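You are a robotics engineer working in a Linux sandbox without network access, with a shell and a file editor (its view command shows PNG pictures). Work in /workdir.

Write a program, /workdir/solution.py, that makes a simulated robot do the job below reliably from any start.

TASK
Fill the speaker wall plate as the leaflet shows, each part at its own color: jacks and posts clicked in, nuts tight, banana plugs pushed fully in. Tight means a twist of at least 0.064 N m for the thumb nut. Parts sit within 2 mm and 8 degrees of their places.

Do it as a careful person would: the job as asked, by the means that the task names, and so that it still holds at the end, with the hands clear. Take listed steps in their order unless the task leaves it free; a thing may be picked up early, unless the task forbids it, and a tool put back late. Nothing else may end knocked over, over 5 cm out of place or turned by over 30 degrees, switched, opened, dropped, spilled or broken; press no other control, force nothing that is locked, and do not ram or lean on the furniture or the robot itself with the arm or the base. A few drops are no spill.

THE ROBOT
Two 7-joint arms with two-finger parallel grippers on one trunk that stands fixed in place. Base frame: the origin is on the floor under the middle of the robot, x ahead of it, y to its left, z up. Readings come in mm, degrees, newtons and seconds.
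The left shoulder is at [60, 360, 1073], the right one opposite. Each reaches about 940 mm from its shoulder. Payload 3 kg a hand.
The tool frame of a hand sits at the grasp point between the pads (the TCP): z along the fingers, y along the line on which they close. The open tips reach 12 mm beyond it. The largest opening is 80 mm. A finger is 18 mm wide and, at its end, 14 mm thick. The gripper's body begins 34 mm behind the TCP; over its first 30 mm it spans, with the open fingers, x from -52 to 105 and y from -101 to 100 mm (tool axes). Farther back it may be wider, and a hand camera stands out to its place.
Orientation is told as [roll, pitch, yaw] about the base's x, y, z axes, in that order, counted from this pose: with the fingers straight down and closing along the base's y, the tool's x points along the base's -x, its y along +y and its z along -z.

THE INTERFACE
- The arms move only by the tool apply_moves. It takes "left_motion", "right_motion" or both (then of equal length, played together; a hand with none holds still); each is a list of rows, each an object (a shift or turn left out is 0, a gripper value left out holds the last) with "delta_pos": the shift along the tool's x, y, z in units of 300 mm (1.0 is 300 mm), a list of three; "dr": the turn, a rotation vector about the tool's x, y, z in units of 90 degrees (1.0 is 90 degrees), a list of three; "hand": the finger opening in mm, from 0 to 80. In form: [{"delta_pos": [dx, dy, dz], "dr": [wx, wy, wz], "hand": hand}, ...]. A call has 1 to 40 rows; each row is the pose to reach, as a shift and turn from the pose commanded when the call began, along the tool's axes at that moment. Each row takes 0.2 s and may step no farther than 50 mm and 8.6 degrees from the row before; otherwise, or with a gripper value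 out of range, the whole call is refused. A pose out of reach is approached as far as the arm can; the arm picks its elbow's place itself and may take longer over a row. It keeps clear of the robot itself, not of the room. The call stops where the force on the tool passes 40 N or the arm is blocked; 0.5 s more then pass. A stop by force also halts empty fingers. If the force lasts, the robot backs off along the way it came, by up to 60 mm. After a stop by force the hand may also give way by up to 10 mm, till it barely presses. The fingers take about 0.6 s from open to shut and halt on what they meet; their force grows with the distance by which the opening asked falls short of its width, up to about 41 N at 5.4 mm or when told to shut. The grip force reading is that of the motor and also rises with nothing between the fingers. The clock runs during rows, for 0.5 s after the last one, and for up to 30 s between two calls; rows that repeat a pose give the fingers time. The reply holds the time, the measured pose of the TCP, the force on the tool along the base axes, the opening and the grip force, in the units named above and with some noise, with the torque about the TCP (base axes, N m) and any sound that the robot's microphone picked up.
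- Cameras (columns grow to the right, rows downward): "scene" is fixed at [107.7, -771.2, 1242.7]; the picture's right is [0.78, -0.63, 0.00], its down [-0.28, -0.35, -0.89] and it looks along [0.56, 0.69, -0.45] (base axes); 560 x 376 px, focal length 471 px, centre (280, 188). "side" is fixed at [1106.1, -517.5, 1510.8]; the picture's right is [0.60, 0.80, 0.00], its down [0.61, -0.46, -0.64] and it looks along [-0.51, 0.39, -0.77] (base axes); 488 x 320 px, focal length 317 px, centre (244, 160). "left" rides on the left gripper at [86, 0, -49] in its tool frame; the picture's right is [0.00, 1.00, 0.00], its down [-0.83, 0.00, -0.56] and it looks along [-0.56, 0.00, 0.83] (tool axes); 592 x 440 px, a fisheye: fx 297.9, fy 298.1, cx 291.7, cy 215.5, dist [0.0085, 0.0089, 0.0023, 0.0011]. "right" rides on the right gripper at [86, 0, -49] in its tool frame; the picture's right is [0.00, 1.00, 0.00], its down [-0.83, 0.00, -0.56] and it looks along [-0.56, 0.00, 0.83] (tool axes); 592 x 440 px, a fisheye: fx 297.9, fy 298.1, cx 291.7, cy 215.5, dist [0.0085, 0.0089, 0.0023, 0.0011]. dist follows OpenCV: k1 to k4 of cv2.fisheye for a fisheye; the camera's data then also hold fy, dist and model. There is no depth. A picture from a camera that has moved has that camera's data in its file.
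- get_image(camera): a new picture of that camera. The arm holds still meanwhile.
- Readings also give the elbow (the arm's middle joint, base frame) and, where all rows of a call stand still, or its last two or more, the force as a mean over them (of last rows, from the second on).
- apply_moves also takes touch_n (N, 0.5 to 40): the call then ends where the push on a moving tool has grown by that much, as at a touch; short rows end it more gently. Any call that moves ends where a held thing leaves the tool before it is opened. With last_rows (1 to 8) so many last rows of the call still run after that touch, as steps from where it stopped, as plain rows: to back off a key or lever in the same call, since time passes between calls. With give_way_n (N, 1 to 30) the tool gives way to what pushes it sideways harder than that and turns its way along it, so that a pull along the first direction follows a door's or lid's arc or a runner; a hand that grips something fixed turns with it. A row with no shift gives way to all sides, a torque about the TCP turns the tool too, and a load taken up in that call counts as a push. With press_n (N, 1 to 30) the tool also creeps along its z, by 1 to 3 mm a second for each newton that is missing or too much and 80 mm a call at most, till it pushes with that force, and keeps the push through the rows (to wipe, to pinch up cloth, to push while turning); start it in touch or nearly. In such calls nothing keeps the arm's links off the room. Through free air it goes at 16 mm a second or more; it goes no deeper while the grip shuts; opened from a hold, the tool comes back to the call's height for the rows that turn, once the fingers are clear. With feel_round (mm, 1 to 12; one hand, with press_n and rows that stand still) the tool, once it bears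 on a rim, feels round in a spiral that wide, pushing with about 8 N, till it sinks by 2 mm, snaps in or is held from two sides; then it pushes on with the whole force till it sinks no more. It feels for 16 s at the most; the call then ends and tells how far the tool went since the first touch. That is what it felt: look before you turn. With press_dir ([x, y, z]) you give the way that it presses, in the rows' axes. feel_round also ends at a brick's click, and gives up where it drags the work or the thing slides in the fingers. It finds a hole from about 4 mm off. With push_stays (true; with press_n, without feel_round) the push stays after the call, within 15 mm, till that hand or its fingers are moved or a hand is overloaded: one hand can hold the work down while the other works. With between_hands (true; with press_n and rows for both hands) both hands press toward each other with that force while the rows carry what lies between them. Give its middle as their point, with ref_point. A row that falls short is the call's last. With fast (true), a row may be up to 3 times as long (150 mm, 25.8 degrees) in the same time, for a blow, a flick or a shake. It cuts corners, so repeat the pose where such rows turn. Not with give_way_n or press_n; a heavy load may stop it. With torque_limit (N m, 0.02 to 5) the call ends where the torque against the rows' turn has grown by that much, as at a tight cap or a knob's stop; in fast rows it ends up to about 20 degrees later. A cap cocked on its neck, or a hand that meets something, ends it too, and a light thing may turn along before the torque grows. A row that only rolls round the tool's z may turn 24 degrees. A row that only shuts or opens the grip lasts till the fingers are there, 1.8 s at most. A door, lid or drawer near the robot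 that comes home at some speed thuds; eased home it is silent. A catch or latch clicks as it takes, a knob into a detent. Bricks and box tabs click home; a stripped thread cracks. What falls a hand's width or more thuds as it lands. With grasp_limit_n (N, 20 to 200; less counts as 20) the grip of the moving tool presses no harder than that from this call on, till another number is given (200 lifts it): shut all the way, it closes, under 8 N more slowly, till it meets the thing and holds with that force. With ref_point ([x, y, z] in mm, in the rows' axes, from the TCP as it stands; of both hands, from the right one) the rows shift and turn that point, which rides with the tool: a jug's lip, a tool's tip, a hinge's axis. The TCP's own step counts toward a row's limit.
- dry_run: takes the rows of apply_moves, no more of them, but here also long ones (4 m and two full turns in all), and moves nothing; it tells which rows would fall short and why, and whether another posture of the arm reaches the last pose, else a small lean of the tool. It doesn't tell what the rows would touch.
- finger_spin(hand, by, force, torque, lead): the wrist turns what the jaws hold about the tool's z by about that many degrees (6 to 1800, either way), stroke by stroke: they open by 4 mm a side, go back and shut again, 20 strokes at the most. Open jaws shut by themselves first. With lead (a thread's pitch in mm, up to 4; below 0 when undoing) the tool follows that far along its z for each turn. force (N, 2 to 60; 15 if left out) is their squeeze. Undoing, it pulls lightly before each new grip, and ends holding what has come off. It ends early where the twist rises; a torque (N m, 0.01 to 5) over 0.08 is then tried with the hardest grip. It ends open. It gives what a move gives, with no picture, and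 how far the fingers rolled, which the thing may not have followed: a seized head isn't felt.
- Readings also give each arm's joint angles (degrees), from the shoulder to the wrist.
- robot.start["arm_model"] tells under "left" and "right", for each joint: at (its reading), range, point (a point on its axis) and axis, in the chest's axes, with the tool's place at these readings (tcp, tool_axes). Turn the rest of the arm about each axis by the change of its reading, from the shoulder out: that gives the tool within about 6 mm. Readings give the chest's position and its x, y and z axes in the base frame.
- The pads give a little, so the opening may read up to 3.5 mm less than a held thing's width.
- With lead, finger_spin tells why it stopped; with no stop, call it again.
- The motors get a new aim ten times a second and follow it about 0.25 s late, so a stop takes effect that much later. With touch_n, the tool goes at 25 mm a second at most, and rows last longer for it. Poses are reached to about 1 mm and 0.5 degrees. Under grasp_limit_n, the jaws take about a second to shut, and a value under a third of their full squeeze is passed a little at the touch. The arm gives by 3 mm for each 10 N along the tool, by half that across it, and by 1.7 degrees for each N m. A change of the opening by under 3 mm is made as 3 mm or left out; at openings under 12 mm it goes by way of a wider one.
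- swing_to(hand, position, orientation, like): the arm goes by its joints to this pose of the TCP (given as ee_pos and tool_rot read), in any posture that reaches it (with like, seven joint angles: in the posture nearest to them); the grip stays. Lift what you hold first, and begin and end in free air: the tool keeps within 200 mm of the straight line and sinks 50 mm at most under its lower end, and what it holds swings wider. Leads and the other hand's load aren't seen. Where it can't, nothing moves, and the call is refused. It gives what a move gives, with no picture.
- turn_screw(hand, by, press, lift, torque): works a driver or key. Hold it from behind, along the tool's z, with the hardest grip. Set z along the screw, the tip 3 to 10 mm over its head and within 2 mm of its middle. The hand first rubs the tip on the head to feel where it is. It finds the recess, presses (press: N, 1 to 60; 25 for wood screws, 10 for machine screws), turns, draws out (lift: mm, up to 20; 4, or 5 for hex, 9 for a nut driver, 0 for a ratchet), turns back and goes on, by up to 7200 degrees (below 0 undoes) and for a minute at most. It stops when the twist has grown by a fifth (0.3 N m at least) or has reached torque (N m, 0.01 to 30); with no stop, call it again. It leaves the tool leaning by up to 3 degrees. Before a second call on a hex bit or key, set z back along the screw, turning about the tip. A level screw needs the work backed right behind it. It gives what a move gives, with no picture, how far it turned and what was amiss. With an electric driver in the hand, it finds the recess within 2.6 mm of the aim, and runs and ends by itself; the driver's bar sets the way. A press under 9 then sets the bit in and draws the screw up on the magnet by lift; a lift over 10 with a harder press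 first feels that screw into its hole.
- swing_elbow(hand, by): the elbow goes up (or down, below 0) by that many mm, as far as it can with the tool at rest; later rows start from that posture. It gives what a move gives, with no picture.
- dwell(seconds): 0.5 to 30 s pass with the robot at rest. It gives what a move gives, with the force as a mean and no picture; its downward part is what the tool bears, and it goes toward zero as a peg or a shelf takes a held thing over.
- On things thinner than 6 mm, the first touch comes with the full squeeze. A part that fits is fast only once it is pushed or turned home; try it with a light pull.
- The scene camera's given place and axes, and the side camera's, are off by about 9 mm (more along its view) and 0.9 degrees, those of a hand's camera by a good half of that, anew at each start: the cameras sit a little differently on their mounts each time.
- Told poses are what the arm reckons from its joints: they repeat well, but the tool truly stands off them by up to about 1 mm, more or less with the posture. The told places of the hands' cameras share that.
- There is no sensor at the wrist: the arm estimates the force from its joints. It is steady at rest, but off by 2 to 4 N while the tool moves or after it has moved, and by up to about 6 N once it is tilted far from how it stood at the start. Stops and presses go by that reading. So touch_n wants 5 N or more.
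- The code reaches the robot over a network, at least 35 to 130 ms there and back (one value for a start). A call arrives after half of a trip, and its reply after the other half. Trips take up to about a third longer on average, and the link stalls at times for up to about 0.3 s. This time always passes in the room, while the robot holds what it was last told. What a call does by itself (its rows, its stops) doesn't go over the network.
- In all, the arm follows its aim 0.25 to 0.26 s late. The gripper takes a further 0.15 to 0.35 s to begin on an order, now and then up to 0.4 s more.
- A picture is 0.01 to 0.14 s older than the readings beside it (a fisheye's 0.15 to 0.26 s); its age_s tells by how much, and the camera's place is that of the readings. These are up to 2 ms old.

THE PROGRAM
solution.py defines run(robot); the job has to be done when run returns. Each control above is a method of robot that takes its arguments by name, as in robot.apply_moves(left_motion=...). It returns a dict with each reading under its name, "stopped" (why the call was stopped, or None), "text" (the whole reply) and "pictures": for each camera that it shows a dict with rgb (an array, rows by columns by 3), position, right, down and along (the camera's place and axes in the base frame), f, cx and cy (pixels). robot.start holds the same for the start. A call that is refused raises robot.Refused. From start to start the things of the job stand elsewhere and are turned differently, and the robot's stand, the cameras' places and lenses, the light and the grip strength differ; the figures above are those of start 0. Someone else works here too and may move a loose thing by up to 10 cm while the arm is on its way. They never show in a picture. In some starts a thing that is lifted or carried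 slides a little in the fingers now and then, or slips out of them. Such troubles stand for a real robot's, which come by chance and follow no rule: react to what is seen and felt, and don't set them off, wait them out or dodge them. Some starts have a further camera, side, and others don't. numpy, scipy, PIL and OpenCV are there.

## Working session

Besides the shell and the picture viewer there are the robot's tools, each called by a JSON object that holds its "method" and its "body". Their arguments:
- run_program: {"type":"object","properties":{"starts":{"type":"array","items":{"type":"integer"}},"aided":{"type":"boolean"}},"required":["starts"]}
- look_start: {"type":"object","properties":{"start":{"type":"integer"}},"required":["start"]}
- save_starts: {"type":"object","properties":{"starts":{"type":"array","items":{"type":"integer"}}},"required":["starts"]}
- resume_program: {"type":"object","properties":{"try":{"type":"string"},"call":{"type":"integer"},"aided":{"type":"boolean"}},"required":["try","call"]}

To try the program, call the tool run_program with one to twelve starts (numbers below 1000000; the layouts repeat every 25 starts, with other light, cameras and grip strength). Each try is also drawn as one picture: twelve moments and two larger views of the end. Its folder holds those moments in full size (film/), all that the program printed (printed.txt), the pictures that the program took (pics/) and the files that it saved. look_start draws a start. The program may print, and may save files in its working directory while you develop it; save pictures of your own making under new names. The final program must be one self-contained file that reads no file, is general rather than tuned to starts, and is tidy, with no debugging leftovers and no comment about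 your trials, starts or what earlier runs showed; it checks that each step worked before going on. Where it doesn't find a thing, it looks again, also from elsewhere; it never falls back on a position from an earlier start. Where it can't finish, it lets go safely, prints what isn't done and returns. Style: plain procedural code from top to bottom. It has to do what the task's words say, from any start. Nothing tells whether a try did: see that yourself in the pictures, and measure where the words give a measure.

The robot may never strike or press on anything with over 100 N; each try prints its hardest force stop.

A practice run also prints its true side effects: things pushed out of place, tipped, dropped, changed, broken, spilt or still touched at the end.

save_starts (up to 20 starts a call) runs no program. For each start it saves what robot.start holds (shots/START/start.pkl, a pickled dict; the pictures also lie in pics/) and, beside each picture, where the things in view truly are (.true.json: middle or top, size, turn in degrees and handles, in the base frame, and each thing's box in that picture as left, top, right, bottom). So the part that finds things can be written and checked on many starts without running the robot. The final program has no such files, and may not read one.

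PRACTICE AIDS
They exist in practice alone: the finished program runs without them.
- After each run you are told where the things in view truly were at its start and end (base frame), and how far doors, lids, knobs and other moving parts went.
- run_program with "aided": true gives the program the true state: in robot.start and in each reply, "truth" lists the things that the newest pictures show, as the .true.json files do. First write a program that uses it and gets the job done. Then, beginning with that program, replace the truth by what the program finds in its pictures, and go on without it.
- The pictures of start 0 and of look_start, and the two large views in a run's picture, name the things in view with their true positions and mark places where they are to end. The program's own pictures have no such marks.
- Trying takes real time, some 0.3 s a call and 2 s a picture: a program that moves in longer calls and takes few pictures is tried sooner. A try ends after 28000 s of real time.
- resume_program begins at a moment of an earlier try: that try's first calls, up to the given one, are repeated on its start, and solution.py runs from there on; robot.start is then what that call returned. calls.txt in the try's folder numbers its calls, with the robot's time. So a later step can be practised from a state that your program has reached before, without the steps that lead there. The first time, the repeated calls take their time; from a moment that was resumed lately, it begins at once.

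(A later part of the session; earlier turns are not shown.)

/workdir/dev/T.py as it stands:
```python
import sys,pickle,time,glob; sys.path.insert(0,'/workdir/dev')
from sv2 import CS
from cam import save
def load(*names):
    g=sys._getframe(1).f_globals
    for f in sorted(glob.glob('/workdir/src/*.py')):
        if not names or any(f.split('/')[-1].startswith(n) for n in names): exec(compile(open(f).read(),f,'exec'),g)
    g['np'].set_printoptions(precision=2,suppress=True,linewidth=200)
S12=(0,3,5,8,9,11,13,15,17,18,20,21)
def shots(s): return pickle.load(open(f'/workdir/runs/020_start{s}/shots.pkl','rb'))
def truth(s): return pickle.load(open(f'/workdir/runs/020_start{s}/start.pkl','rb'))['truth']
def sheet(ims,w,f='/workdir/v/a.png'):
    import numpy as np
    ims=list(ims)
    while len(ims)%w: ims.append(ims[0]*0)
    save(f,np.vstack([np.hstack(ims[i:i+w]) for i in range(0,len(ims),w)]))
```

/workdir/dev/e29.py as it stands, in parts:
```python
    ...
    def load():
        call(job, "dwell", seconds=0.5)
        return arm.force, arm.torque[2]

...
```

```bash
cd /workdir; dev/lg 040_start133 549 557 400; echo; dev/lg 040_start138 1 60 230 | grep -v "survey\|mv . [0-9]* .* o 0.0 *$" | head -50; grep -n "stops so far" runs/040_start138/log.txt | head -2 | cut -c1-600
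```

```text
549 t951/1557 mv r 1 [400.3 -27.3 881.1] e [0.3 0. 0.2] 0.1 F [0.7, -2.6, 4.3] o 8.3 {G200} 
550 t953/1560 mv l 1 [399.9 0.2 872.7] e [-0.2 0. 0.1] 0.2 F [-0.8, -2.2, 2.4] o 24.8 {G200} 
551 t954/1563 mv l 4 [399.8 46.2 902.5] e [-0.3 -0.1 -0.1] 0.1 F [-1.1, -1.3, 2.6] o 24.8 
552 t957/1569 mv l 24 [392.2 200.5 947.5] e [ 12.2 -289.5 -52.9] 68.3 F [-0.9, -0.9, 1.7] o 24.8 ['left hand out of reach, approached as far as the arm can: row 9 (row 9: joint 5, 6 at its end (1 is at the shoulder); short by 10.0 mm and 2.0 degrees)']
552 t957/1569 SETBACK the left arm did not get to [ 380. 490. 1000.]
552 t957/1569 STEP goals 9 held [None, ('post', 'fit')]
553 t958/1571 mv l 15 [391.2 204.3 947. ] e [ 11.2 -285.7 -53.4] 67.4 F [-0.4, -0.5, 2.7] o 24.8 ['left hand out of reach, approached as far as the arm can: row 1 (row 1: joint 5, 6 at its end (1 is at the shoulder); short by 21.0 mm and 5.0 degrees)']
553 t958/1571 SETBACK the left arm did not get to [ 380. 490. 1000.]
553 t958/1571 STEP goals 9 held [None, ('post', 'move')]
554 t958/1573 mv l 15 [391. 208.5 947.1] e [ 11. -281.5 -53.3] 66.1 F [0.4, 0.1, 3.7] o 24.8 ['left hand out of reach, approached as far as the arm can: row 1 (row 1: joint 5, 6 at its end (1 is at the shoulder); short by 20.0 mm and 5.0 degrees)']
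554 t958/1573 SETBACK the left arm did not get to [ 380. 490. 1000.]
554 t958/1573 STEP goals 9 held [None, ('post', 'move')]
555 t959/1575 mv l 15 [389.9 211.8 947.1] e [ 9.9 -278.2 -53.3] 65.2 F [1.1, -0.6, 2.7] o 24.8 ['left hand out of reach, approached as far as the arm can: row 1 (row 1: joint 5, 6 at its end (1 is at the shoulder); short by 20.0 mm and 5.0 degrees)']
555 t959/1575 SETBACK the left arm did not get to [ 380. 490. 1000.]
555 t959/1575 STEP goals 9 held [None, ('post', 'move')]
556 t960/1577 mv l 15 [389. 215.7 946.4] e [ 9. -274.3 -54. ] 63.9 F [0.7, -1.0, 2.0] o 24.8 ['left hand out of reach, approached as far as the arm can: row 1 (row 1: joint 5, 6 at its end (1 is at the shoulder); short by 20.0 mm and 4.0 degrees)']
556 t960/1577 SETBACK the left arm did not get to [ 380. 490. 1000.]
556 t960/1577 STEP goals 9 held [None, ('post', 'move')]
557 t961/1578 mv l 15 [388.2 218.9 946.4] e [ 8.2 -271.1 -54. ] 63.1 F [0.8, -1.1, 2.7] o 24.8 ['left hand out of reach, approached as far as the arm can: row 1 (row 1: joint 5, 6 at its end (1 is at the shoulder); short by 20.0 mm and 4.0 degrees)']
557 t961/1578 SETBACK the left arm did not get to [ 380. 490. 1000.]
557 t961/1578 STEP goals 9 held [None, ('post', 'move')]

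1 t4/7 mv l 9 [ 379.7 489.9 1000.2] e [-0.3 -0.1 0.2] 0.1 F [2.5, 0.4, -0.4] o 80.0 
3 t6/11 sight 0.87503237 0.963855421686747 [489.54 -87.65 738.07]
5 t9/16 sight 0.87767243 0.9517468272023459 [485.74 -86.14 737.92]
7 t14/23 sight 0.8511674 0.9665490536542461 [489.59 -92.19 737.95]
9 t21/28 mv r 21 [ 486. -142.1 797.6] e [ 0.1 -0. 14.6] 0.1 F [-3.7, -1.8, 1.1] o 3.0 {T6} ['stops so far: 1, the hardest at 40 N', 'stop13 the force on the tool passed its limit at 40 N (the readings are from after the stop); ']
10 t23/30 mv r 10 [ 485.9 -142.1 797.6] e [-0.1 0. 14.6] 0.1 F [-1.4, -0.1, 0.8] o 6.2 {T6} ['stops so far: 1, the hardest at 40 N', "stop3 's line, as far along as the tool got"]
11 t24/31 mv r 2 [ 486.2 -142.5 827.2] e [ 0.3 -0.4 -0.4] 0.1 F [-1.7, -4.0, -2.2] o 6.2 ['stops so far: 1, the hardest at 40 N']
12 t27/34 mv r 12 [511. -89.7 865. ] e [-0.3 0.4 -0.2] 0.1 F [-0.8, -0.2, 0.5] o 0.0 ['stops so far: 1, the hardest at 40 N']
13 t27/37 sight 0.8674531 0.9732360097323601 [489.89 -88.01 737.74]
14 t31/41 mv r 16 [ 379.7 -490.2 999.9] e [-0.3 -0.2 -0.9] 0.2 F [0.0, -0.7, 0.8] o 0.0 ['stops so far: 1, the hardest at 40 N']
15 t35/43 mv l 15 [485.3 -90.1 930.5] e [-1. -0.2 -0.3] 0.1 F [0.1, 1.3, 1.1] o 0.0 ['stops so far: 1, the hardest at 40 N']
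16 t35/46 sight 0.9100327 0.9708781584589322 [485.73 -86.6 751.8 ]
17 t38/50 mv l 10 [496.2 -90. 910.7] e [-0.1 -0. -0.1] 0.2 F [2.0, 0.2, 1.7] o 0.0 ['stops so far: 1, the hardest at 40 N']
18 t38/53 sight 0.89335823 0.9622008261554409 [480.8 -89.97 751.56]
19 t44/57 mv l 19 [496.6 -91.1 910.4] e [ 0.4 -0.8 -0.4] 0.1 F [0.5, 1.4, 1.4] o 0.0 ['stops so far: 1, the hardest at 40 N']
20 t44/61 sight 0.8626893 0.964861595864236 [489.97 -89.32 751.5 ]
21 t47/66 mv l 10 [511.2 -90.6 866. ] e [0.2 0.1 0.2] 0.1 F [1.9, -0.1, 1.5] o 0.0 ['stops so far: 1, the hardest at 40 N']
22 t47/70 sight 0.83397174 0.9779951100244498 [484.57 -86.35 751.35]
22 t47/74 calibrated left [485.97 -90.63 740.8 ] -0.25218808874342047 [-1.1 -2.44 11.09 0.17 -0.35 -0.22] [ 1. 1. 1. -0.18 -0.01 0.18]
22 t47/74 calibrated right [485.97 -90.63 740.8 ] -0.25218808874342047 [ 1.35 -1.87 -4.87 0.03 -0.34 -0.4 ] [ 1. 1. 1.01 -0.18 -0.01 0.19]
22 t47/77 colours (6, 7, 5) [3, 2, 3, 2]
23 t52/80 mv l 6 [356.6 50.7 890.2] e [ 0. 0.8 -0.6] 0.3 F [1.3, 0.4, 0.5] o 0.0 ['stops so far: 1, the hardest at 40 N']
25 t53/84 mv l 5 [357.5 209.2 890.2] e [ 0.2 -0.7 -0.6] 0.3 F [2.3, 0.5, 0.9] o 0.0 ['stops so far: 1, the hardest at 40 N']
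27 t55/88 mv l 4 [467.8 219.8 890.6] e [ 0.5 0.3 -0.2] 0.3 F [1.4, 0.8, 1.1] o 0.0 ['stops so far: 1, the hardest at 40 N']
29 t57/91 mv l 5 [476.1 79.4 890.9] e [-0.6 -0. 0.1] 0.2 F [0.6, 0.6, 1.2] o 0.0 ['stops so far: 1, the hardest at 40 N']
31 t59/95 mv l 6 [587. 38.8 900.4] e [ 0.5 -0.1 -0.4] 0.2 F [-0.1, 0.8, 0.7] o 0.0 ['stops so far: 1, the hardest at 40 N']
33 t61/99 mv l 5 [596.6 209.5 900.9] e [-0.7 0.6 0.1] 0.3 F [0.8, -1.6, 0.9] o 0.0 ['stops so far: 1, the hardest at 40 N']
35 t63/103 mv l 6 [602.4 138.7 931.1] e [ 0.4 -0.2 0.3] 0.2 F [0.5, 1.5, 1.1] o 0.0 ['stops so far: 1, the hardest at 40 N']
37 t66/108 mv l 13 [ 379.6 489.5 1001.5] e [-0.4 -0.5 0.7] 0.2 F [2.1, 0.1, 1.7] o 0.0 ['stops so far: 1, the hardest at 40 N']
38 t68/110 mv r 10 [ 355.4 -109.7 892.1] e [-0.5 0.4 1.3] 0.1 F [-1.7, -2.3, 0.3] o 0.0 ['stops so far: 1, the hardest at 40 N']
40 t70/113 mv r 5 [ 355.4 -280.3 890.8] e [ 0.3 -0.2 -0. ] 0.2 F [-4.0, 0.6, -1.0] o 0.0 ['stops so far: 1, the hardest at 40 N']
42 t72/117 mv r 5 [ 354.3 -439.8 891. ] e [-0.1 0.3 0.2] 0.3 F [-1.0, 0.2, -1.7] o 0.0 ['stops so far: 1, the hardest at 40 N']
44 t74/120 mv r 4 [ 474.6 -440.7 890.2] e [ 0.2 -0.1 -0.6] 0.1 F [-1.1, -0.3, -1.0] o 0.0 ['stops so far: 1, the hardest at 40 N']
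46 t76/124 mv r 5 [ 475.2 -279.7 890.4] e [ 0.1 0.9 -0.4] 0.3 F [-2.3, -2.9, 0.5] o 0.0 ['stops so far: 1, the hardest at 40 N']
48 t78/128 mv r 6 [ 585.2 -281.2 901.2] e [ 0.1 -0.1 0.4] 0.1 F [-2.7, -1.1, 0.6] o 0.0 ['stops so far: 1, the hardest at 40 N']
50 t80/132 mv r 6 [ 584. -431.4 900.9] e [-0.5 -0.3 0.1] 0.3 F [-1.9, -0.2, -2.5] o 0.0 ['stops so far: 1, the hardest at 40 N']
52 t82/136 mv r 9 [ 596.3 -111.2 899.8] e [ 0.4 -0.1 -1. ] 0.3 F [-0.4, -0.2, -1.4] o 0.0 ['stops so far: 1, the hardest at 40 N']
53 t82/227 STEP goals 19 held [None, None]
54 t111/245 mv r 15 [ 380.2 -489.7 1000.4] e [ 0.2 0.3 -0.4] 0.1 F [-1.0, 0.0, 1.3] o 0.0 ['stops so far: 1, the hardest at 40 N']
55 t111/246 option left green jack top fit [550. 139. 774.] lean 0 twist 24 open 30/18 cost 1.5 room 89
56 t114/248 mv l 12 [549. 139. 908.8] e [-0.6 0. 0.3] 0.2 F [-0.4, 1.3, 1.2] o 29.9 ['stops so far: 1, the hardest at 40 N']
58 t115/251 mv l 3 [549.4 138.9 838.8] e [-0.2 -0.1 0.3] 0.2 F [1.5, 1.2, 1.5] o 29.9 ['stops so far: 1, the hardest at 40 N']
59 t115/253 again green jack [ 63. 229.8 17.7] tilt 1 head 0 share 0.79 match 0.71 
60 t115/254 option left green jack top fit [550. 139. 774.] lean 0 twist 25 open 30/18 cost 1.6 room 88
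12:9 t21/28   mv r 21 [ 486.  -142.1  797.6] e [ 0.1 -0.  14.6] 0.1 F [-3.7, -1.8, 1.1] o 3.0 {'touch_n': 6} ['stops so far: 1, the hardest at 40 N', 'stopped in row 13 (right hand): the force on the tool passed its limit at 40 N (the readings are from after the stop); the commanded pose is now the measured one']
13:10 t23/30   mv r 10 [ 485.9 -142.1  797.6] e [-0.1  0.  14.6] 0.1 F [-1.4, -0.1, 0.8] o 6.2 {'touch_n': 6} ['stops so far: 1, the hardest at 40 N', "stopped in row 3 (right hand): the force on the tool changed by as much as was asked; the commanded pose now lies on the row's line, as far along as the tool got"]
```

```bash
cd /workdir; grep -n "SETBACK\|STEP" runs/040_start145/log.txt | tail -14 | cut -c1-120;  dev/lg 040_start145 765 846 200 | grep -v "dry " | head -70; grep -c dry runs/040_start145/log.txt; grep dry runs/040_start145/log.txt | tail -3 | cut -c1-500
```

```text
922:838 t1449/2507 STEP goals 4 held [None, None]
930:846 t1463/2528 STEP goals 4 held [('plug', 'move'), None]
931:846 t1463/2528 SETBACK there is no room to set the plug down
932:846 t1463/2528 STEP goals 4 held [('plug', 'move'), None]
933:846 t1463/2528 SETBACK there is no room to set the plug down
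934:846 t1463/2528 STEP goals 4 held [('plug', 'move'), None]
935:846 t1463/2528 SETBACK there is no room to set the plug down
936:846 t1463/2528 STEP goals 4 held [('plug', 'move'), None]
937:846 t1463/2528 SETBACK there is no room to set the plug down
938:846 t1463/2528 STEP goals 4 held [('plug', 'move'), None]
939:846 t1463/2528 SETBACK there is no room to set the plug down
940:846 t1463/2528 STEP goals 4 held [('plug', 'move'), None]
941:846 t1463/2528 SETBACK there is no room to set the plug down
942:846 t1463/2528 STEP goals 4 held [('plug', 'move'), None]
765 t1327/2294 mv r 3 [510.6 -88.8 825.8] e [-0.9 -0.6 -9.5] 0.5 F [2.6, -0.3, 0.6] o 16.9 {'press_n': 6, 'feel_round': 3} ['the right tool went since the first touch: [-1.1, -0.6, -9.5]', 'stop3 it s
766 t1328/2298 mv r 7 [510.6 -88.7 825.8] e [0. 0.1 9.8] 0.5 F [2.8, -0.4, 0.9] o 16.9 {T6} ["stop3 's line, as far along as the tool got"]
766 t1328/2298 felt 3.8 [-0.46 -0.29 0. ]
767 t1329/2300 mv r 1 [510.6 -88.8 825.7] e [ 0. -0.1 -0.1] 0.5 F [1.3, -0.2, 0.1] o 24.9 {G200} 
768 t1330/2302 mv r 3 [510.3 -88.9 853.2] e [-0.3 -0.2 -0.6] 0.5 F [-0.4, 0.8, 0.9] o 24.9 
768 t1330/2302 STEP goals 5 held [None, None]
770 t1332/2304 mv r 3 [511.4 -88.5 861.5] e [ 0.2 -0.2 0.3] 0.2 F [1.3, 1.5, -0.6] o 0.0 
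771 t1332/2306 marks 0.95 [-0.13 0.49 -0.11] [ 0. -0.01 0.09]
772 t1333/2307 mv r 2 [510.8 -87.7 851.7] e [-0.2 0.1 0.2] 0.1 F [0.5, -0.1, 0.8] o 0.0 
773 t1336/2311 mv r 18 [511. -87.5 834.5] e [0.1 0.3 9. ] 0.1 F [0.6, 0.3, 0.4] o 0.0 {T5} ["stop15 's line, as far along as the tool got"]
773 t1336/2311 top of nut 3.0
775 t1342/2321 mv r 24 [510.6 -88.8 834. ] e [-0.4 -1. 0.9] 0.7 F [0.5, -2.2, 3.7] o 0.0 
775 t1342/2321 rubbed 2.5 [-0.42 -0.95 0. ]
777 t1348/2330 mv r 27 [511. -88.5 833.5] e [-0. -0.7 0.9] 0.6 F [0.3, 0.4, 4.1] o 0.0 
777 t1348/2330 rubbed 2.0 [-0.02 -0.65 0. ]
779 t1354/2342 mv r 27 [510.6 -88.6 832.8] e [-0.4 -0.8 0.7] 0.8 F [0.1, -0.1, 2.7] o 0.0 
779 t1354/2342 rubbed 1.3 [-0.42 -0.75 0. ]
781 t1360/2355 mv r 27 [511. -88.6 832.4] e [-0. -0.8 1. ] 0.3 F [0.6, -0.7, 3.8] o 0.0 
781 t1360/2355 rubbed 0.9 [-0.02 -0.75 0. ]
783 t1366/2369 mv r 27 [511. -88.8 831.9] e [-0. -1. 0.9] 0.5 F [1.2, -0.9, 3.8] o 0.0 
783 t1366/2369 rubbed 0.4 [-0.02 -0.95 0. ]
785 t1372/2381 mv r 27 [510.7 -89. 831.5] e [-0.3 -1.2 1. ] 0.7 F [2.0, -0.5, 3.0] o 0.0 
785 t1372/2381 rubbed -0.0 [-0.32 -1.15 -0. ]
787 t1378/2393 mv r 27 [510.8 -89.3 831.4] e [-0.2 -1.5 1.3] 0.6 F [-2.8, -2.9, 7.1] o 0.0 
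787 t1378/2393 rubbed -0.1 [-0.22 -1.45 -0. ]
788 t1379/2395 mv r 2 [510.3 -88.2 835.2] e [-0.7 -0.4 -0.9] 0.3 F [0.5, 1.0, 0.0] o 0.0 
789 t1381/2397 mv r 5 [511. -88.1 835.6] e [ 0.3 -0.1 -0.1] 0.4 F [1.5, 0.1, 1.5] o 25.1 
790 t1382/2398 mv r 2 [511.2 -88. 828.5] e [ 0.2 -0.2 -0.2] 0.3 F [1.8, 0.5, -0.1] o 25.1 
791 t1384/2400 mv r 1 [511.3 -88.2 828.7] e [ 0.2 -0.3 0.1] 0.4 F [1.2, 1.0, -0.6] o 16.9 {G20} 
792 t1386/2405 mv r 7 [511.4 -88.1 828.8] e [ 0.4 -0.3 0.2] 0.4 F [0.1, -0.5, 0.1] o 16.7 
794 t1388/2411 mv r 1 [511.4 -88.1 828.8] e [ 0.4 -0.3 0.2] 0.3 F [-0.1, 0.1, -0.1] o 24.9 {G200} 
795 t1390/2413 twist 0.09 0 20 [ 0.38 -0.25 0. ] [-0.06 0.11 0. ] []
796 t1392/2414 mv r 5 [511.4 -87.1 828.9] e [0.4 0.6 0.2] 0.1 F [1.2, 0.9, 0.1] o 24.9 
797 t1393/2415 mv r 2 [510.5 -87.9 827.8] e [-0.5 -0.2 -0.4] 0.1 F [0.5, 0.4, -0.4] o 24.9 
798 t1394/2416 mv r 2 [510.5 -87.9 827.8] e [-0.5 -0.2 0.1] 0.2 F [0.5, 0.3, -0.4] o 24.9 
799 t1395/2418 mv r 2 [510.5 -87.9 827.8] e [-0.5 -0.2 0.6] 0.2 F [0.6, 0.3, -0.3] o 24.9 
800 t1396/2420 mv r 1 [511.3 -88.2 827.7] e [ 0.6 -0.4 0.2] 0.1 F [-0.5, 1.3, 0.5] o 17.3 {G20} 
801 t1398/2424 mv r 7 [511.2 -88.3 827.6] e [ 0.6 -0.7 0.1] 0.3 F [1.6, 2.2, 1.3] o 17.3 
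803 t1401/2429 mv r 1 [511.2 -88.3 827.6] e [ 0.6 -0.7 0.1] 0.4 F [1.4, 1.0, 1.4] o 25.3 {G200} 
804 t1402/2430 twist 0.02 8 20 [ 0.25 -0.56 0. ] [-0.15 0.19 0. ] []
805 t1404/2432 mv r 5 [511.4 -87.5 828.2] e [ 0.6 0. -0.5] 0.1 F [1.2, 1.3, -0.6] o 25.3 
806 t1405/2433 mv r 2 [511.3 -87.4 828.1] e [ 0.5 0.1 -0.1] 0.2 F [1.2, 1.2, -0.7] o 25.3 
807 t1406/2434 mv r 2 [510.8 -87.6 828.1] e [ 0. -0.1 0.4] 0.1 F [1.2, 1.3, -1.0] o 25.3 
808 t1407/2436 mv r 1 [511.3 -88.1 828.2] e [ 0.5 -0.5 0.3] 0.2 F [1.1, 0.5, -0.9] o 16.9 {G20} 
809 t1409/2442 mv r 7 [511.5 -88. 828.2] e [ 0.6 -0.4 0.3] 0.3 F [1.1, 0.2, 0.1] o 17.3 
811 t1412/2447 mv r 1 [511.5 -88. 828.2] e [ 0.6 -0.4 0.3] 0.2 F [0.5, 0.9, 0.4] o 25.3 {G200} 
812 t1414/2448 twist 0.09 16 20 [ 0.7 -0.45 0. ] [ 0.06 -0.05 -0. ] []
813 t1415/2450 mv r 3 [510.7 -88.1 853. ] e [-0.2 -0.5 0.1] 0.2 F [0.0, 0.7, 0.8] o 25.3 
813 t1415/2450 STEP goals 4 held [None, None]
814 t1415/2451 option right black plug top fit [ 559. -321. 791.] lean 0 twist 11 open 24/12 cost 0.5 room 26
815 t1418/2454 mv r 12 [ 559. -321.5 924.6] e [ 0. -0.6 -1. ] 0.4 F [0.0, 2.3, 1.1] o 25.3 
817 t1420/2458 mv r 3 [ 559.5 -321.1 855.3] e [ 0.5 -0.2 -0.3] 0.1 F [0.9, 1.2, -0.3] o 25.3 
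818 t1420/2460 again black plug [ 24.1 -180.1 20. ] tilt 0 head 0 share 0.53 match 0.70 | true off [ 0.5 -0.7 0.1] tilt 0 yaw 90.0
819 t1420/2461 option right black plug top fit [ 560. -320. 790.] lean 0 twist 11 open 25/12 cost 0.4 room 26
820 t1421/2462 mv r 2 [ 559.2 -320.8 819. ] e [-0.4 -0.4 -0.7] 0.1 F [0.7, 0.3, 0.6] o 25.3 
821 t1424/2464 mv r 8 [ 559.3 -320.3 790.1] e [-0.3 0.1 0.4] 0.1 F [1.5, 0.9, 0.0] o 25.3 {T8} 
822 t1425/2466 mv r 1 [ 559.2 -320.3 790.2] e [-0.4 0.1 0.5] 0.1 F [1.4, 1.0, 0.0] o 12.2 {G20} 
823 t1426/2468 mv r 1 [ 559.2 -320.4 790.2] e [-0.4 0. 0.5] 0.1 F [1.4, 0.9, 0.1] o 12.0 {G200} 
824 t1427/2470 mv r 4 [ 559.3 -320.2 834.8] e [-0.3 0.2 0.1] 0.1 F [1.9, 1.2, -0.8] o 12.0 
824 t1427/2470 STEP goals 4 held [None, ('plug', 'fit')]
826 t1430/2476 mv r 9 [ 511.2 -193. 886.9] e [ 0.2 -0.6 0.2] 0.2 F [0.4, 0.4, 0.8] o 12.0 
827 t1430/2478 fits [(np.float64(0.36), array([-0.1, 0.3, -0.1])), (np.float64(0.35), array([-0.5, 0.3, 1.1])), (np.float64(0.19), array([0.2, 0.3, 5.4]))]
827 t1430/2478 held plug match 0.36 shift [-0.11 0.34 -0.07] turn [-0.05 -0.95 -0. ] tilt 1 | true off [ 0.6 -0.5 -0.7] tilt 0 yaw 95.0
827 t1430/2478 marks 0.90 [-0.55 0.37 -0.02] [-0.01 0.01 0. ]
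828 t1432/2481 mv r 2 [ 510.9 -192.7 872.3] e [-0. -0.5 -0.3] 0.2 F [2.0, 1.6, 1.4] o 12.0 
829 t1433/2483 mv r 2 [ 510.9 -192.6 872.4] e [-0. -0.4 0.3] 0.2 F [2.0, 1.8, 1.4] o 12.0 
830 t1438/2492 mv r 20 [ 511.9 -192. 848.9] e [1. 0.4 5.3] 0.1 F [-0.3, 2.4, -1.4] o 12.0 {T6} ["stop20 's line, as far along as the tool got"]
830 t1438/2492 lowered -0.7 [ 0.94 0.22 -0. ]
831 t1439/2494 mv r 1 [ 510.9 -192.3 848.8] e [-1. -0.3 -0.1] 0.1 F [-0.7, 2.0, -0.8] o 19.9 {G200} 
832 t1440/2495 mv r 3 [ 510.7 -192.3 876.8] e [-1.2 -0.3 -0.1] 0.1 F [0.1, 0.3, 0.1] o 19.9 
0
```

```bash
cd /workdir; dev/lg 040_start126 50 135 200 | grep -v "mv . [0-9]* .* o 0.0 *$" | head -90
```

```text
53 t84/234 survey red post [-11. 142.1 8.5] tilt 90 head -14 share 0.92 match 0.71 
53 t84/234 survey red post [-11.5 272.7 21.7] tilt 1 head 0 share 0.87 match 0.63 
53 t84/234 survey red nut [ -67.6 -130.4 -0.2] tilt 0 head 0 share 0.81 match 0.65 
53 t84/234 survey white bushing [ 28.5 236. 6.2] tilt 0 head -0 share 0.68 match 0.69 
53 t84/234 survey black nut [ -6.2 -363.7 -0.3] tilt 0 head 0 share 0.75 match 0.66 
53 t84/234 survey red nut [-160.6 -266.3 -0.5] tilt 0 head -0 share 0.76 match 0.64 
53 t84/234 survey black nut [ -59.5 -241.9 -0.6] tilt 0 head 0 share 0.61 match 0.67 
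53 t84/234 survey white bushing [-83.7 113.5 6.3] tilt 0 head 0 share 0.65 match 0.63 
53 t84/234 survey green jack [103.4 168.2 10.4] tilt 82 head 47 share 0.84 match 0.53 
53 t84/234 survey black post [-11.4 226.8 21.8] tilt 1 head 0 share 0.63 match 0.63 
53 t84/234 survey white bushing [ 10.4 -133.4 6.1] tilt 0 head -0 share 0.63 match 0.62 
53 t84/234 survey purple jack [133.5 300.7 10.3] tilt 87 head -125 share 0.81 match 0.52 
53 t84/234 survey red plug [ 23.5 -227. 19.8] tilt 0 head 0 share 0.58 match 0.63 
53 t84/234 survey black post [ 9.6 361.1 8.8] tilt 90 head -35 share 0.78 match 0.52 
53 t84/234 survey red plug [ 23.5 -319.1 19.7] tilt 0 head 0 share 0.63 match 0.58 
53 t84/234 survey black plug [ 23.6 -272.9 19.9] tilt 0 head 0 share 0.44 match 0.63 
53 t84/234 survey blue jack [109.8 107.8 9.9] tilt 86 head 125 share 0.82 match 0.42 
53 t84/234 survey white bushing [-131.5 217.8 6. ] tilt 0 head 0 share 0.52 match 0.55 
53 t84/234 survey black plug [ 23.7 -180.9 20.3] tilt 1 head 0 share 0.37 match 0.61 
53 t84/234 STEP goals 19 held [None, None]
55 t114/265 option left purple jack anyhow move [870. 111. 763.] lean 24 twist -19 open 46/33 cost 42.6 room 95
56 t118/268 mv l 19 [870.4 111.9 898.5] e [0.9 0.7 0.2] 0.3 F [0.0, -1.3, -3.4] o 45.5 
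58 t120/272 mv l 3 [869.8 112.5 828.4] e [0.3 1.3 0.1] 0.3 F [-1.1, -2.9, -2.2] o 45.5 
59 t120/275 again purple jack [133.7 302. 10.1] tilt 84 head -125 share 0.75 match 0.52 
60 t120/277 option left purple jack anyhow move [870. 113. 758.] lean 24 twist -20 open 46/34 cost 43.3 room 95
61 t122/278 mv l 2 [870.1 112.5 787.9] e [ 0.3 -0. -0.4] 0.0 F [-1.0, -1.1, -1.9] o 45.5 
62 t124/280 mv l 8 [869.7 112.6 758.5] e [-0.1 0.1 0.2] 0.1 F [-1.0, -1.6, -2.2] o 45.5 {T8} 
63 t126/282 mv l 1 [869.8 112.7 758.6] e [0. 0.2 0.3] 0.1 F [-1.1, -1.6, -2.2] o 34.1 {G20} 
64 t128/284 mv l 4 [869.9 112.6 803.4] e [0.1 0.1 0.1] 0.1 F [-0.2, -2.0, -3.0] o 34.1 
64 t128/284 STEP goals 19 held [('jack', 'move'), None]
66 t134/293 mv l 25 [583.2 -99.8 801.6] e [ 0.2 0. 17.3] 0.1 F [0.7, -0.1, -0.4] o 7.8 ['heard: thud', 'stop24 the held thing left the tool; ']
67 t135/294 SETBACK the jack is no longer between the fingers
67 t135/294 STEP goals 19 held [None, None]
102 t178/389 survey red nut [-160.6 -265.6 -0.4] tilt 0 head -0 share 0.75 match 0.77 
102 t178/389 survey black nut [ -6.2 -363.2 -0.4] tilt 0 head -0 share 0.70 match 0.78 
102 t178/389 survey white bushing [ 28.8 235.4 6.2] tilt 0 head 0 share 0.69 match 0.75 
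102 t178/389 survey red post [-11. 141.6 8. ] tilt 90 head -14 share 0.91 match 0.63 
102 t178/389 survey red nut [ -68.2 -130.4 0. ] tilt 0 head 0 share 0.77 match 0.68 
102 t178/389 survey red plug [ 23.6 -318.9 19.9] tilt 1 head 0 share 0.71 match 0.71 
102 t178/389 survey red post [-11.6 272.4 22.3] tilt 1 head 0 share 0.83 match 0.60 
102 t178/389 survey white bushing [-131.8 218.1 5.8] tilt 0 head 0 share 0.72 match 0.63 
102 t178/389 survey red plug [ 23.7 -227.1 19.5] tilt 0 head 0 share 0.70 match 0.60 
102 t178/389 survey white bushing [-83.9 112.7 6.1] tilt 0 head -0 share 0.54 match 0.67 
102 t178/389 survey black post [ 9.7 361.6 8.4] tilt 90 head -35 share 0.78 match 0.53 
102 t178/389 survey black post [-11.4 226.6 21.9] tilt 1 head 0 share 0.54 match 0.64 
102 t178/389 survey black plug [ 23.7 -272.6 20.1] tilt 0 head 0 share 0.51 match 0.64 
102 t178/389 survey blue jack [110.1 106.5 9.9] tilt 83 head 127 share 0.83 match 0.48 
102 t178/389 survey green jack [104.5 167.4 9.8] tilt 83 head 47 share 0.87 match 0.45 
102 t178/389 survey black nut [ -59.9 -241.8 -0.3] tilt 0 head 0 share 0.54 match 0.60 
102 t178/389 survey white bushing [ 11. -133.5 6.1] tilt 0 head 12 share 0.66 match 0.46 
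102 t178/389 survey black plug [ 24. -181. 20.] tilt 0 head 0 share 0.45 match 0.52 
102 t178/389 survey black nut [ 89.3 -445.3 8.7] tilt 90 head 157 share 0.37 match 0.25 
102 t178/389 STEP goals 19 held [None, None]
103 t202/405 swung left [-29. -32. 7. 160. 5. 51. -26.] [ 379. 489. 1001.]
104 t202/415 option right blue jack anyhow move [846. -89. 768.] lean 16 twist 188 open 40/27 cost 53.3 room 29
105 t213/419 mv r 20 [846.2 -89.8 902.5] e [-0.3 -0.6 -0. ] 0.2 F [-0.1, -0.6, 0.1] o 40.0 
107 t214/423 mv r 3 [847.2 -88.8 832.5] e [ 0.7 0.4 -0. ] 0.3 F [0.0, -0.1, -1.0] o 40.0 
108 t214/426 again blue jack [113. 108.5 10.4] tilt 84 head 126 share 0.84 match 0.50 
109 t214/430 option right blue jack anyhow move [849. -87. 768.] lean 16 twist 187 open 40/27 cost 53.9 room 26
110 t217/431 mv r 2 [849.2 -87.1 797.6] e [-0. -0. 0.1] 0.2 F [-0.3, -0.1, 0.1] o 40.0 
111 t219/433 mv r 8 [848.9 -86.6 767.9] e [-0.3 0.5 0.4] 0.1 F [0.3, -1.7, 0.7] o 40.0 {T8} 
112 t221/435 mv r 1 [849. -86.7 768. ] e [-0.2 0.4 0.5] 0.1 F [0.0, -2.1, 0.4] o 26.0 {G20} 
113 t223/437 mv r 4 [849.3 -86.8 812.6] e [0.1 0.3 0.1] 0.1 F [0.9, -1.4, -1.2] o 26.0 
113 t223/437 STEP goals 19 held [None, ('jack', 'move')]
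115 t230/446 mv r 30 [ 581.4 -144.1 794. ] e [-0.2 -0.5 0.6] 0.3 F [0.8, -0.6, 0.4] o 26.0 
116 t234/452 mv r 22 [ 581.4 -143.7 767.7] e [-0.1 0.2 6.3] 0.4 F [0.4, -1.1, 1.7] o 26.0 {T6} ["stop20 's line, as far along as the tool got"]
117 t236/453 mv r 1 [ 581.4 -143.7 767.7] e [0. 0. 0.] 0.4 F [0.2, -0.6, 1.5] o 33.8 {G200} 
118 t237/454 mv r 4 [ 581.2 -143.2 812.7] e [-0.2 0.5 0. ] 0.4 F [1.4, 0.2, -0.6] o 33.8 
118 t237/454 STEP goals 19 held [None, None]
119 t241/457 mv r 17 [ 380.1 -490.1 1000.9] e [ 0.1 -0.1 -0.3] 0.1 F [0.2, 0.9, 0.9] o 33.8 
120 t241/458 option left blue jack foot hand over [ 574. -143. 756.] lean 0 twist 14 open 31/15 cost 12.9 room 275
121 t246/461 mv l 18 [ 574.3 -143.3 890.4] e [-0.1 -0.3 -0.3] 0.3 F [0.0, -2.4, -1.5] o 30.9 
123 t247/464 mv l 3 [ 574.2 -143.1 820.5] e [-0.2 -0.1 -0.2] 0.4 F [-0.6, -2.1, -2.9] o 30.9 
124 t247/466 again blue jack [-153.6 43. 10.2] tilt 82 head -39 share 0.89 match 0.62 
125 t247/467 option left blue jack foot hand over [ 574. -140. 756.] lean 0 twist 5 open 31/14 cost 13.2 room 265
126 t249/468 mv l 3 [ 574.2 -140.5 785.9] e [ 0.3 -0. 0.2] 0.5 F [-0.9, -1.7, -0.8] o 30.9 
127 t251/470 mv l 8 [ 573.5 -140.3 756.1] e [-0.4 0.2 0.4] 0.2 F [-1.8, -2.0, 0.1] o 30.9 {T8} 
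128 t253/472 mv l 1 [ 573.6 -140.2 756.2] e [-0.3 0.3 0.5] 0.2 F [-2.1, -2.0, -0.1] o 16.1 {G20} 
129 t254/474 mv l 1 [ 573.6 -140.2 756.2] e [-0.3 0.3 0.5] 0.2 F [-1.9, -2.1, 0.0] o 15.9 {G200} 
130 t256/476 mv l 4 [ 573.5 -140.5 801.2] e [-0.4 -0. 0.5] 0.2 F [-0.4, -1.2, -1.7] o 15.9 
130 t256/476 STEP goals 19 held [('jack', 'hand over'), None]
131 t260/482 mv l 17 [606.4 -0.2 836.1] e [ 0.5 -0.2 -0.1] 0.2 F [-0.9, -3.4, -1.8] o 15.9 
132 t263/487 mv r 13 [ 606.4 -130.1 941.4] e [ 0.5 -0.1 0.2] 0.1 F [-0.7, -0.4, 0.0] o 33.8 
133 t266/491 mv r 10 [606.4 -58.3 892.5] e [ 0. -0.4 -0.1] 0.1 F [1.9, -0.7, 0.7] o 33.8 
134 t266/494 fits [(np.float64(0.44), array([-0.9, 2.3, 1.8])), (np.float64(0.41), array([-0.8, 2.3, 1.9])), (np.float64(0.36), array([-0.6, 2.6, 2.7]))]
134 t266/494 held jack match 0.44 shift [-0.87 2.29 1.75] turn [ 0. -0.01 -0.01] tilt 41 
135 t267/495 mv r 2 [608.9 -36.1 865.9] e [0.3 0.2 0.4] 0.1 F [1.2, -2.1, 0.4] o 33.8 
```

```bash
cd /workdir; dev/lg 040_start145 832 846 220; cd dev; cat > q1.py <<'EOF'
from V import *
import os
for run,n in (('040_start138',133),('040_start138',122),('040_start133',552),('040_start133',541),('040_start126',64)):
    job=pickle.load(open(f'/workdir/runs/{run}/s{n:04d}.pkl','rb'))
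    print(run,n,[ (a.name,np.round(a.joints),np.round(a.p)) for a in job.arms], job.edges, job.kit.p)
st=pickle.load(open('/workdir/shots/0/start.pkl','rb'))
print(st['arm_model']['right'])
EOF
python3 q1.py; ls /workdir/runs/040_start126/film; grep -n "handed" /workdir/runs/040*/log.txt | cut -c14-120 | head -70
```

```text
832 t1440/2495 mv r 3 [ 510.7 -192.3 876.8] e [-1.2 -0.3 -0.1] 0.1 F [0.1, 0.3, 0.1] o 19.9 
832 t1440/2495 STEP goals 4 held [None, None]
834 t1441/2496 mv r 2 [ 510.6 -192.3 890.6] e [-0.7 -0. -0.1] 0.1 F [-0.2, 0.2, 0.7] o 0.0 
835 t1441/2498 marks 0.85 [-0.35 0.72 0.1 ] [-0. 0.01 0.02]
836 t1443/2500 mv r 2 [ 511.3 -191.5 889.8] e [ 0.3 0.1 -0. ] 0.1 F [-0.6, 1.1, 2.1] o 0.0 
837 t1447/2506 mv r 21 [ 511.3 -191.6 863.2] e [ 0.2 -0.1 4.9] 0.0 F [1.5, 0.0, 0.2] o 0.0 {T5} ['heard: pop', "stop21 's line, as far along as the tool got"]
837 t1447/2506 top of plug -1.1
837 t1447/2506 pressed to -1.1
838 t1449/2507 mv r 3 [ 511. -191.4 882.8] e [-0.3 0.2 -0.4] 0.4 F [0.6, 0.9, -0.1] o 0.0 
838 t1449/2507 SETBACK a post was heard to come loose
838 t1449/2507 STEP goals 4 held [None, None]
839 t1452/2511 mv r 13 [ 379.2 -489.5 1000.7] e [-0.8 0.5 0.3] 0.2 F [0.4, 0.3, 1.4] o 0.0 
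841 t1456/2516 mv l 20 [ 510.1 -192.2 874. ] e [-1.2 0.1 -0.2] 0.3 F [-1.5, 0.8, 1.5] o 24.7 
842 t1456/2518 marks 0.86 [-0.45 -0.43 0.36] [-0.01 -0.01 0.03]
843 t1459/2520 mv l 7 [ 510.4 -193.2 849.5] e [-0.5 -0.5 -0.1] 0.1 F [0.4, -0.1, 1.3] o 24.7 {T8} 
844 t1460/2523 mv l 1 [ 510.4 -193.2 849.6] e [-0.5 -0.5 0. ] 0.1 F [0.5, 0.1, 1.1] o 12.0 {G20} 
845 t1461/2525 mv l 1 [ 510.4 -193.2 849.6] e [-0.5 -0.5 0. ] 0.1 F [0.5, 0.2, 1.1] o 11.8 {G200} 
846 t1463/2528 mv l 4 [ 510.4 -193. 894.5] e [-0.5 -0.3 -0.1] 0.1 F [0.8, -0.1, 1.1] o 11.8 
846 t1463/2528 STEP goals 4 held [('plug', 'move'), None]
846 t1463/2528 SETBACK there is no room to set the plug down
846 t1463/2528 STEP goals 4 held [('plug', 'move'), None]
846 t1463/2528 SETBACK there is no room to set the plug down
846 t1463/2528 STEP goals 4 held [('plug', 'move'), None]
846 t1463/2528 SETBACK there is no room to set the plug down
846 t1463/2528 STEP goals 4 held [('plug', 'move'), None]
846 t1463/2528 SETBACK there is no room to set the plug down
846 t1463/2528 STEP goals 4 held [('plug', 'move'), None]
846 t1463/2528 SETBACK there is no room to set the plug down
846 t1463/2528 STEP goals 4 held [('plug', 'move'), None]
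846 t1463/2528 SETBACK there is no room to set the plug down
846 t1463/2528 STEP goals 4 held [('plug', 'move'), None]
040_start138 133 [('left', array([ 11.,  13.,  29., 144., 101.,  29., -57.]), array([400.,  23., 853.])), ('right', array([ -57.,   22.,   71.,  134., -164.,  -33.,  117.]), array([ 394., -180.,  944.]))] (array([-232., -560.]), array([400., 364.])) [485.97 -90.63 740.8 ]
040_start138 122 [('left', array([ -9., -32., -14., 160., -10.,  52., -15.]), array([ 379.,  490., 1002.])), ('right', array([ 22.,  22.,  28., 142., -52.,  18.,  88.]), array([326.,  23., 801.]))] (array([-232., -560.]), array([400., 364.])) [485.97 -90.63 740.8 ]
040_start133 552 [('left', array([ -67.,   29.,   75.,  136., -163.,  -33.,  112.]), array([392., 200., 948.])), ('right', array([ -2.,  10.,  37., 147., 104.,  40., -62.]), array([400., -27., 881.]))] (array([-232., -560.]), array([396., 364.])) [486.13 -89.94 740.4 ]
040_start133 541 [('left', array([ 95.,  26., -39., 155., -10., -16.,  45.]), array([341.,   0., 802.])), ('right', array([-16., -31.,  -6., 160.,  -4.,  51., -19.]), array([ 379., -490., 1000.]))] (array([-232., -560.]), array([396., 364.])) [486.13 -89.94 740.4 ]
040_start126 64 [('left', array([ 17.,  68.,  -1.,  56.,  16.,  33., -30.]), array([870., 113., 803.])), ('right', array([ -9., -32., -14., 160., -10.,  51., -15.]), array([ 379., -489., 1000.]))] (array([-232., -560.]), array([396., 364.])) [ 735.86 -190.14  741.2 ]
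{'at': [4.55, -26.69, 4.74, 141.27, 2.34, 65.32, 7.8], 'range': [[-164.0, 164.0], [-99.0, 99.0], [-164.0, 164.0], [6.0, 174.0], [-164.0, 164.0], [-33.0, 179.0], [-209.0, 119.0]], 'point': [[60.0, -360.0, 0.0], [60.0, -360.0, 0.0], [-81.5, -371.3, 282.3], [-8.8, -358.6, 319.3], [370.6, -303.2, 234.1], [370.6, -303.2, 234.1], [457.8, -291.2, 127.2]], 'axis': [[0.0, 0.0, 1.0], [-0.0793, 0.9968, 0.0], [-0.4478, -0.0356, 0.8934], [-0.1527, 0.9876, -0.0371], [0.9005, 0.1235, -0.4169], [-0.1359, 0.9907, 0.0001], [0.0008, 0.0002, -1.0]], 'slides': [False, False, False, False, False, False, False], 'tcp': [457.9, -291.2, 27.2], 'tool_axes': [[-1.0, -0.0002, -0.0008], [-0.0002, 1.0, 0.0002], [0.0008, 0.0002, -1.0]]}
00_0s.png
01_32s.png
02_58s.png
03_81s.png
04_135s.png
05_172s.png
06_260s.png
07_326s.png
08_404s.png
09_509s.png
10_641s.png
11_793s.png
/040_start125/log.txt:202:178 t314/493 handed [-15.  41.  45. 116.  39.  21. -17.]
/040_start125/log.txt:403:348 t577/877 handed [ -1.  35.  30. 114.  60.  29. -30.]
/040_start125/log.txt:489:431 t726/1164 handed [ -4.  34.  33. 115.  56.  29. -26.]
/040_start125/log.txt:544:479 t815/1338 handed [  4.  32.  24. 115.  61.  32. -29.]
/040_start125/log.txt:601:529 t911/1517 handed [ 13.  30.  15. 114.  65.  35. -30.]
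/040_start126/log.txt:157:141 t280/514 handed [  8.  33.  20. 113.  60.  31. -28.]
/040_start126/log.txt:269:242 t476/786 handed [  2.  35.  27. 114.  56.  28. -27.]
/040_start128/log.txt:156:127 t248/442 handed [-13.  40.  43. 116.  40.  22. -17.]
/040_start128/log.txt:221:184 t346/570 handed [  4.  34.  26. 114.  56.  29. -25.]
/040_start128/log.txt:436:365 t612/1001 handed [-23.  45.  53. 118.  33.  20. -14.]
/040_start128/log.txt:505:426 t752/1257 handed [-10.  37.  40. 116.  51.  26. -25.]
/040_start128/log.txt:573:486 t887/1494 handed [ -4.  33.  30. 115.  70.  36. -40.]
/040_start131/log.txt:143:124 t226/419 handed [  6.  28.  24. 122.  68.  28. -35.]
/040_start131/log.txt:240:212 t383/654 handed [  4.  29.  27. 122.  71.  29. -39.]
/040_start131/log.txt:517:452 t766/1292 handed [-36.  53.  63. 129.  -6.  11.  16.]
/040_start131/log.txt:573:501 t854/1451 handed [-33.  48.  62. 129.  12.  10.   2.]
/040_start131/log.txt:628:549 t941/1607 handed [-20.  36.  52. 125.  50.  19. -25.]
/040_start133/log.txt:131:111 t206/381 handed [-19.  24.  60. 142.  96.  14. -59.]
/040_start133/log.txt:215:187 t340/551 handed [-21.  24.  64. 143.  90.  11. -52.]
/040_start133/log.txt:442:388 t653/1035 handed [-20.  24.  61. 143.  98.  16. -61.]
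/040_start133/log.txt:500:439 t744/1205 handed [  4.  11.  36. 144.  98.  28. -53.]
/040_start133/log.txt:558:490 t835/1370 handed [ 10.  10.  30. 145.  99.  29. -54.]
/040_start134/log.txt:126:107 t192/372 handed [ 13.  22.  19. 129.  83.  32. -46.]
/040_start134/log.txt:194:166 t300/520 handed [-17.  31.  52. 132.  57.  15. -29.]
/040_start134/log.txt:397:338 t542/877 handed [  6.  23.  27. 130.  80.  28. -44.]
/040_start134/log.txt:454:388 t672/1128 handed [ -4.  23.  38. 131.  72.  24. -37.]
/040_start134/log.txt:516:443 t780/1318 handed [-20.  30.  54. 132.  65.  18. -35.]
/040_start134/log.txt:588:514 t900/1548 handed [-38.  48.  64. 138.  -7.   4.  19.]
/040_start136/log.txt:123:104 t196/369 handed [  5.  24.  25. 130.  86.  34. -51.]
/040_start136/log.txt:194:167 t320/551 handed [-18.  32.  53. 132.  59.  14. -31.]
/040_start136/log.txt:422:361 t643/1057 handed [  2.  22.  30. 130.  79.  28. -42.]
/040_start136/log.txt:482:414 t763/1258 handed [ 12.  20.  20. 130.  82.  32. -44.]
/040_start136/log.txt:537:462 t857/1426 handed [ 23.  19.   9. 130.  84.  35. -43.]
/040_start137/log.txt:125:106 t200/379 handed [-19.  23.  62. 143.  92.  12. -54.]
/040_start137/log.txt:196:168 t315/530 handed [-13.  19.  56. 143.  93.  16. -52.]
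/040_start137/log.txt:414:352 t585/932 handed [-27.  24.  68. 144.  93.  14. -56.]
/040_start137/log.txt:562:505 t848/1377 handed [ 12.  10.  28. 145.  99.  30. -54.]
/040_start137/log.txt:669:612 t1051/1718 handed [-40.  45.  74. 154.  17.  -8.   3.]
/040_start140/log.txt:141:122 t227/397 handed [  5.  33.  24. 114.  57.  30. -26.]
/040_start140/log.txt:205:178 t327/534 handed [ 19.  31.   8. 113.  67.  36. -31.]
/040_start140/log.txt:454:390 t638/1000 handed [-20.  42.  50. 118.  33.  20. -13.]
/040_start140/log.txt:538:465 t853/1410 handed [ -4.  34.  33. 116.  48.  27. -20.]
/040_start144/log.txt:122:106 t211/397 handed [  6.  29.  25. 122.  71.  29. -38.]
/040_start144/log.txt:189:165 t326/545 handed [-17.  36.  49. 125.  43.  16. -18.]
/040_start144/log.txt:273:241 t479/739 handed [  3.  28.  28. 122.  63.  26. -31.]
/040_start144/log.txt:484:418 t731/1159 handed [  2.  27.  29. 123.  70.  29. -36.]
/040_start144/log.txt:542:469 t824/1323 handed [  4.  26.  27. 123.  67.  29. -33.]
/040_start144/log.txt:598:518 t915/1479 handed [  8.  26.  22. 122.  73.  32. -38.]
/040_start145/log.txt:122:104 t183/347 handed [ 16.  13.  25. 143.  97.  26. -52.]
/040_start145/log.txt:236:208 t392/657 handed [ 15.  13.  26. 143.  96.  25. -50.]
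/040_start145/log.txt:439:378 t644/1069 handed [ 21.  10.  19. 144.  98.  30. -52.]
/040_start145/log.txt:495:427 t736/1243 handed [-21.  20.  63. 144.  91.  16. -52.]
/040_start145/log.txt:555:480 t842/1428 handed [-22.  20.  62. 144.  94.  18. -55.]
```

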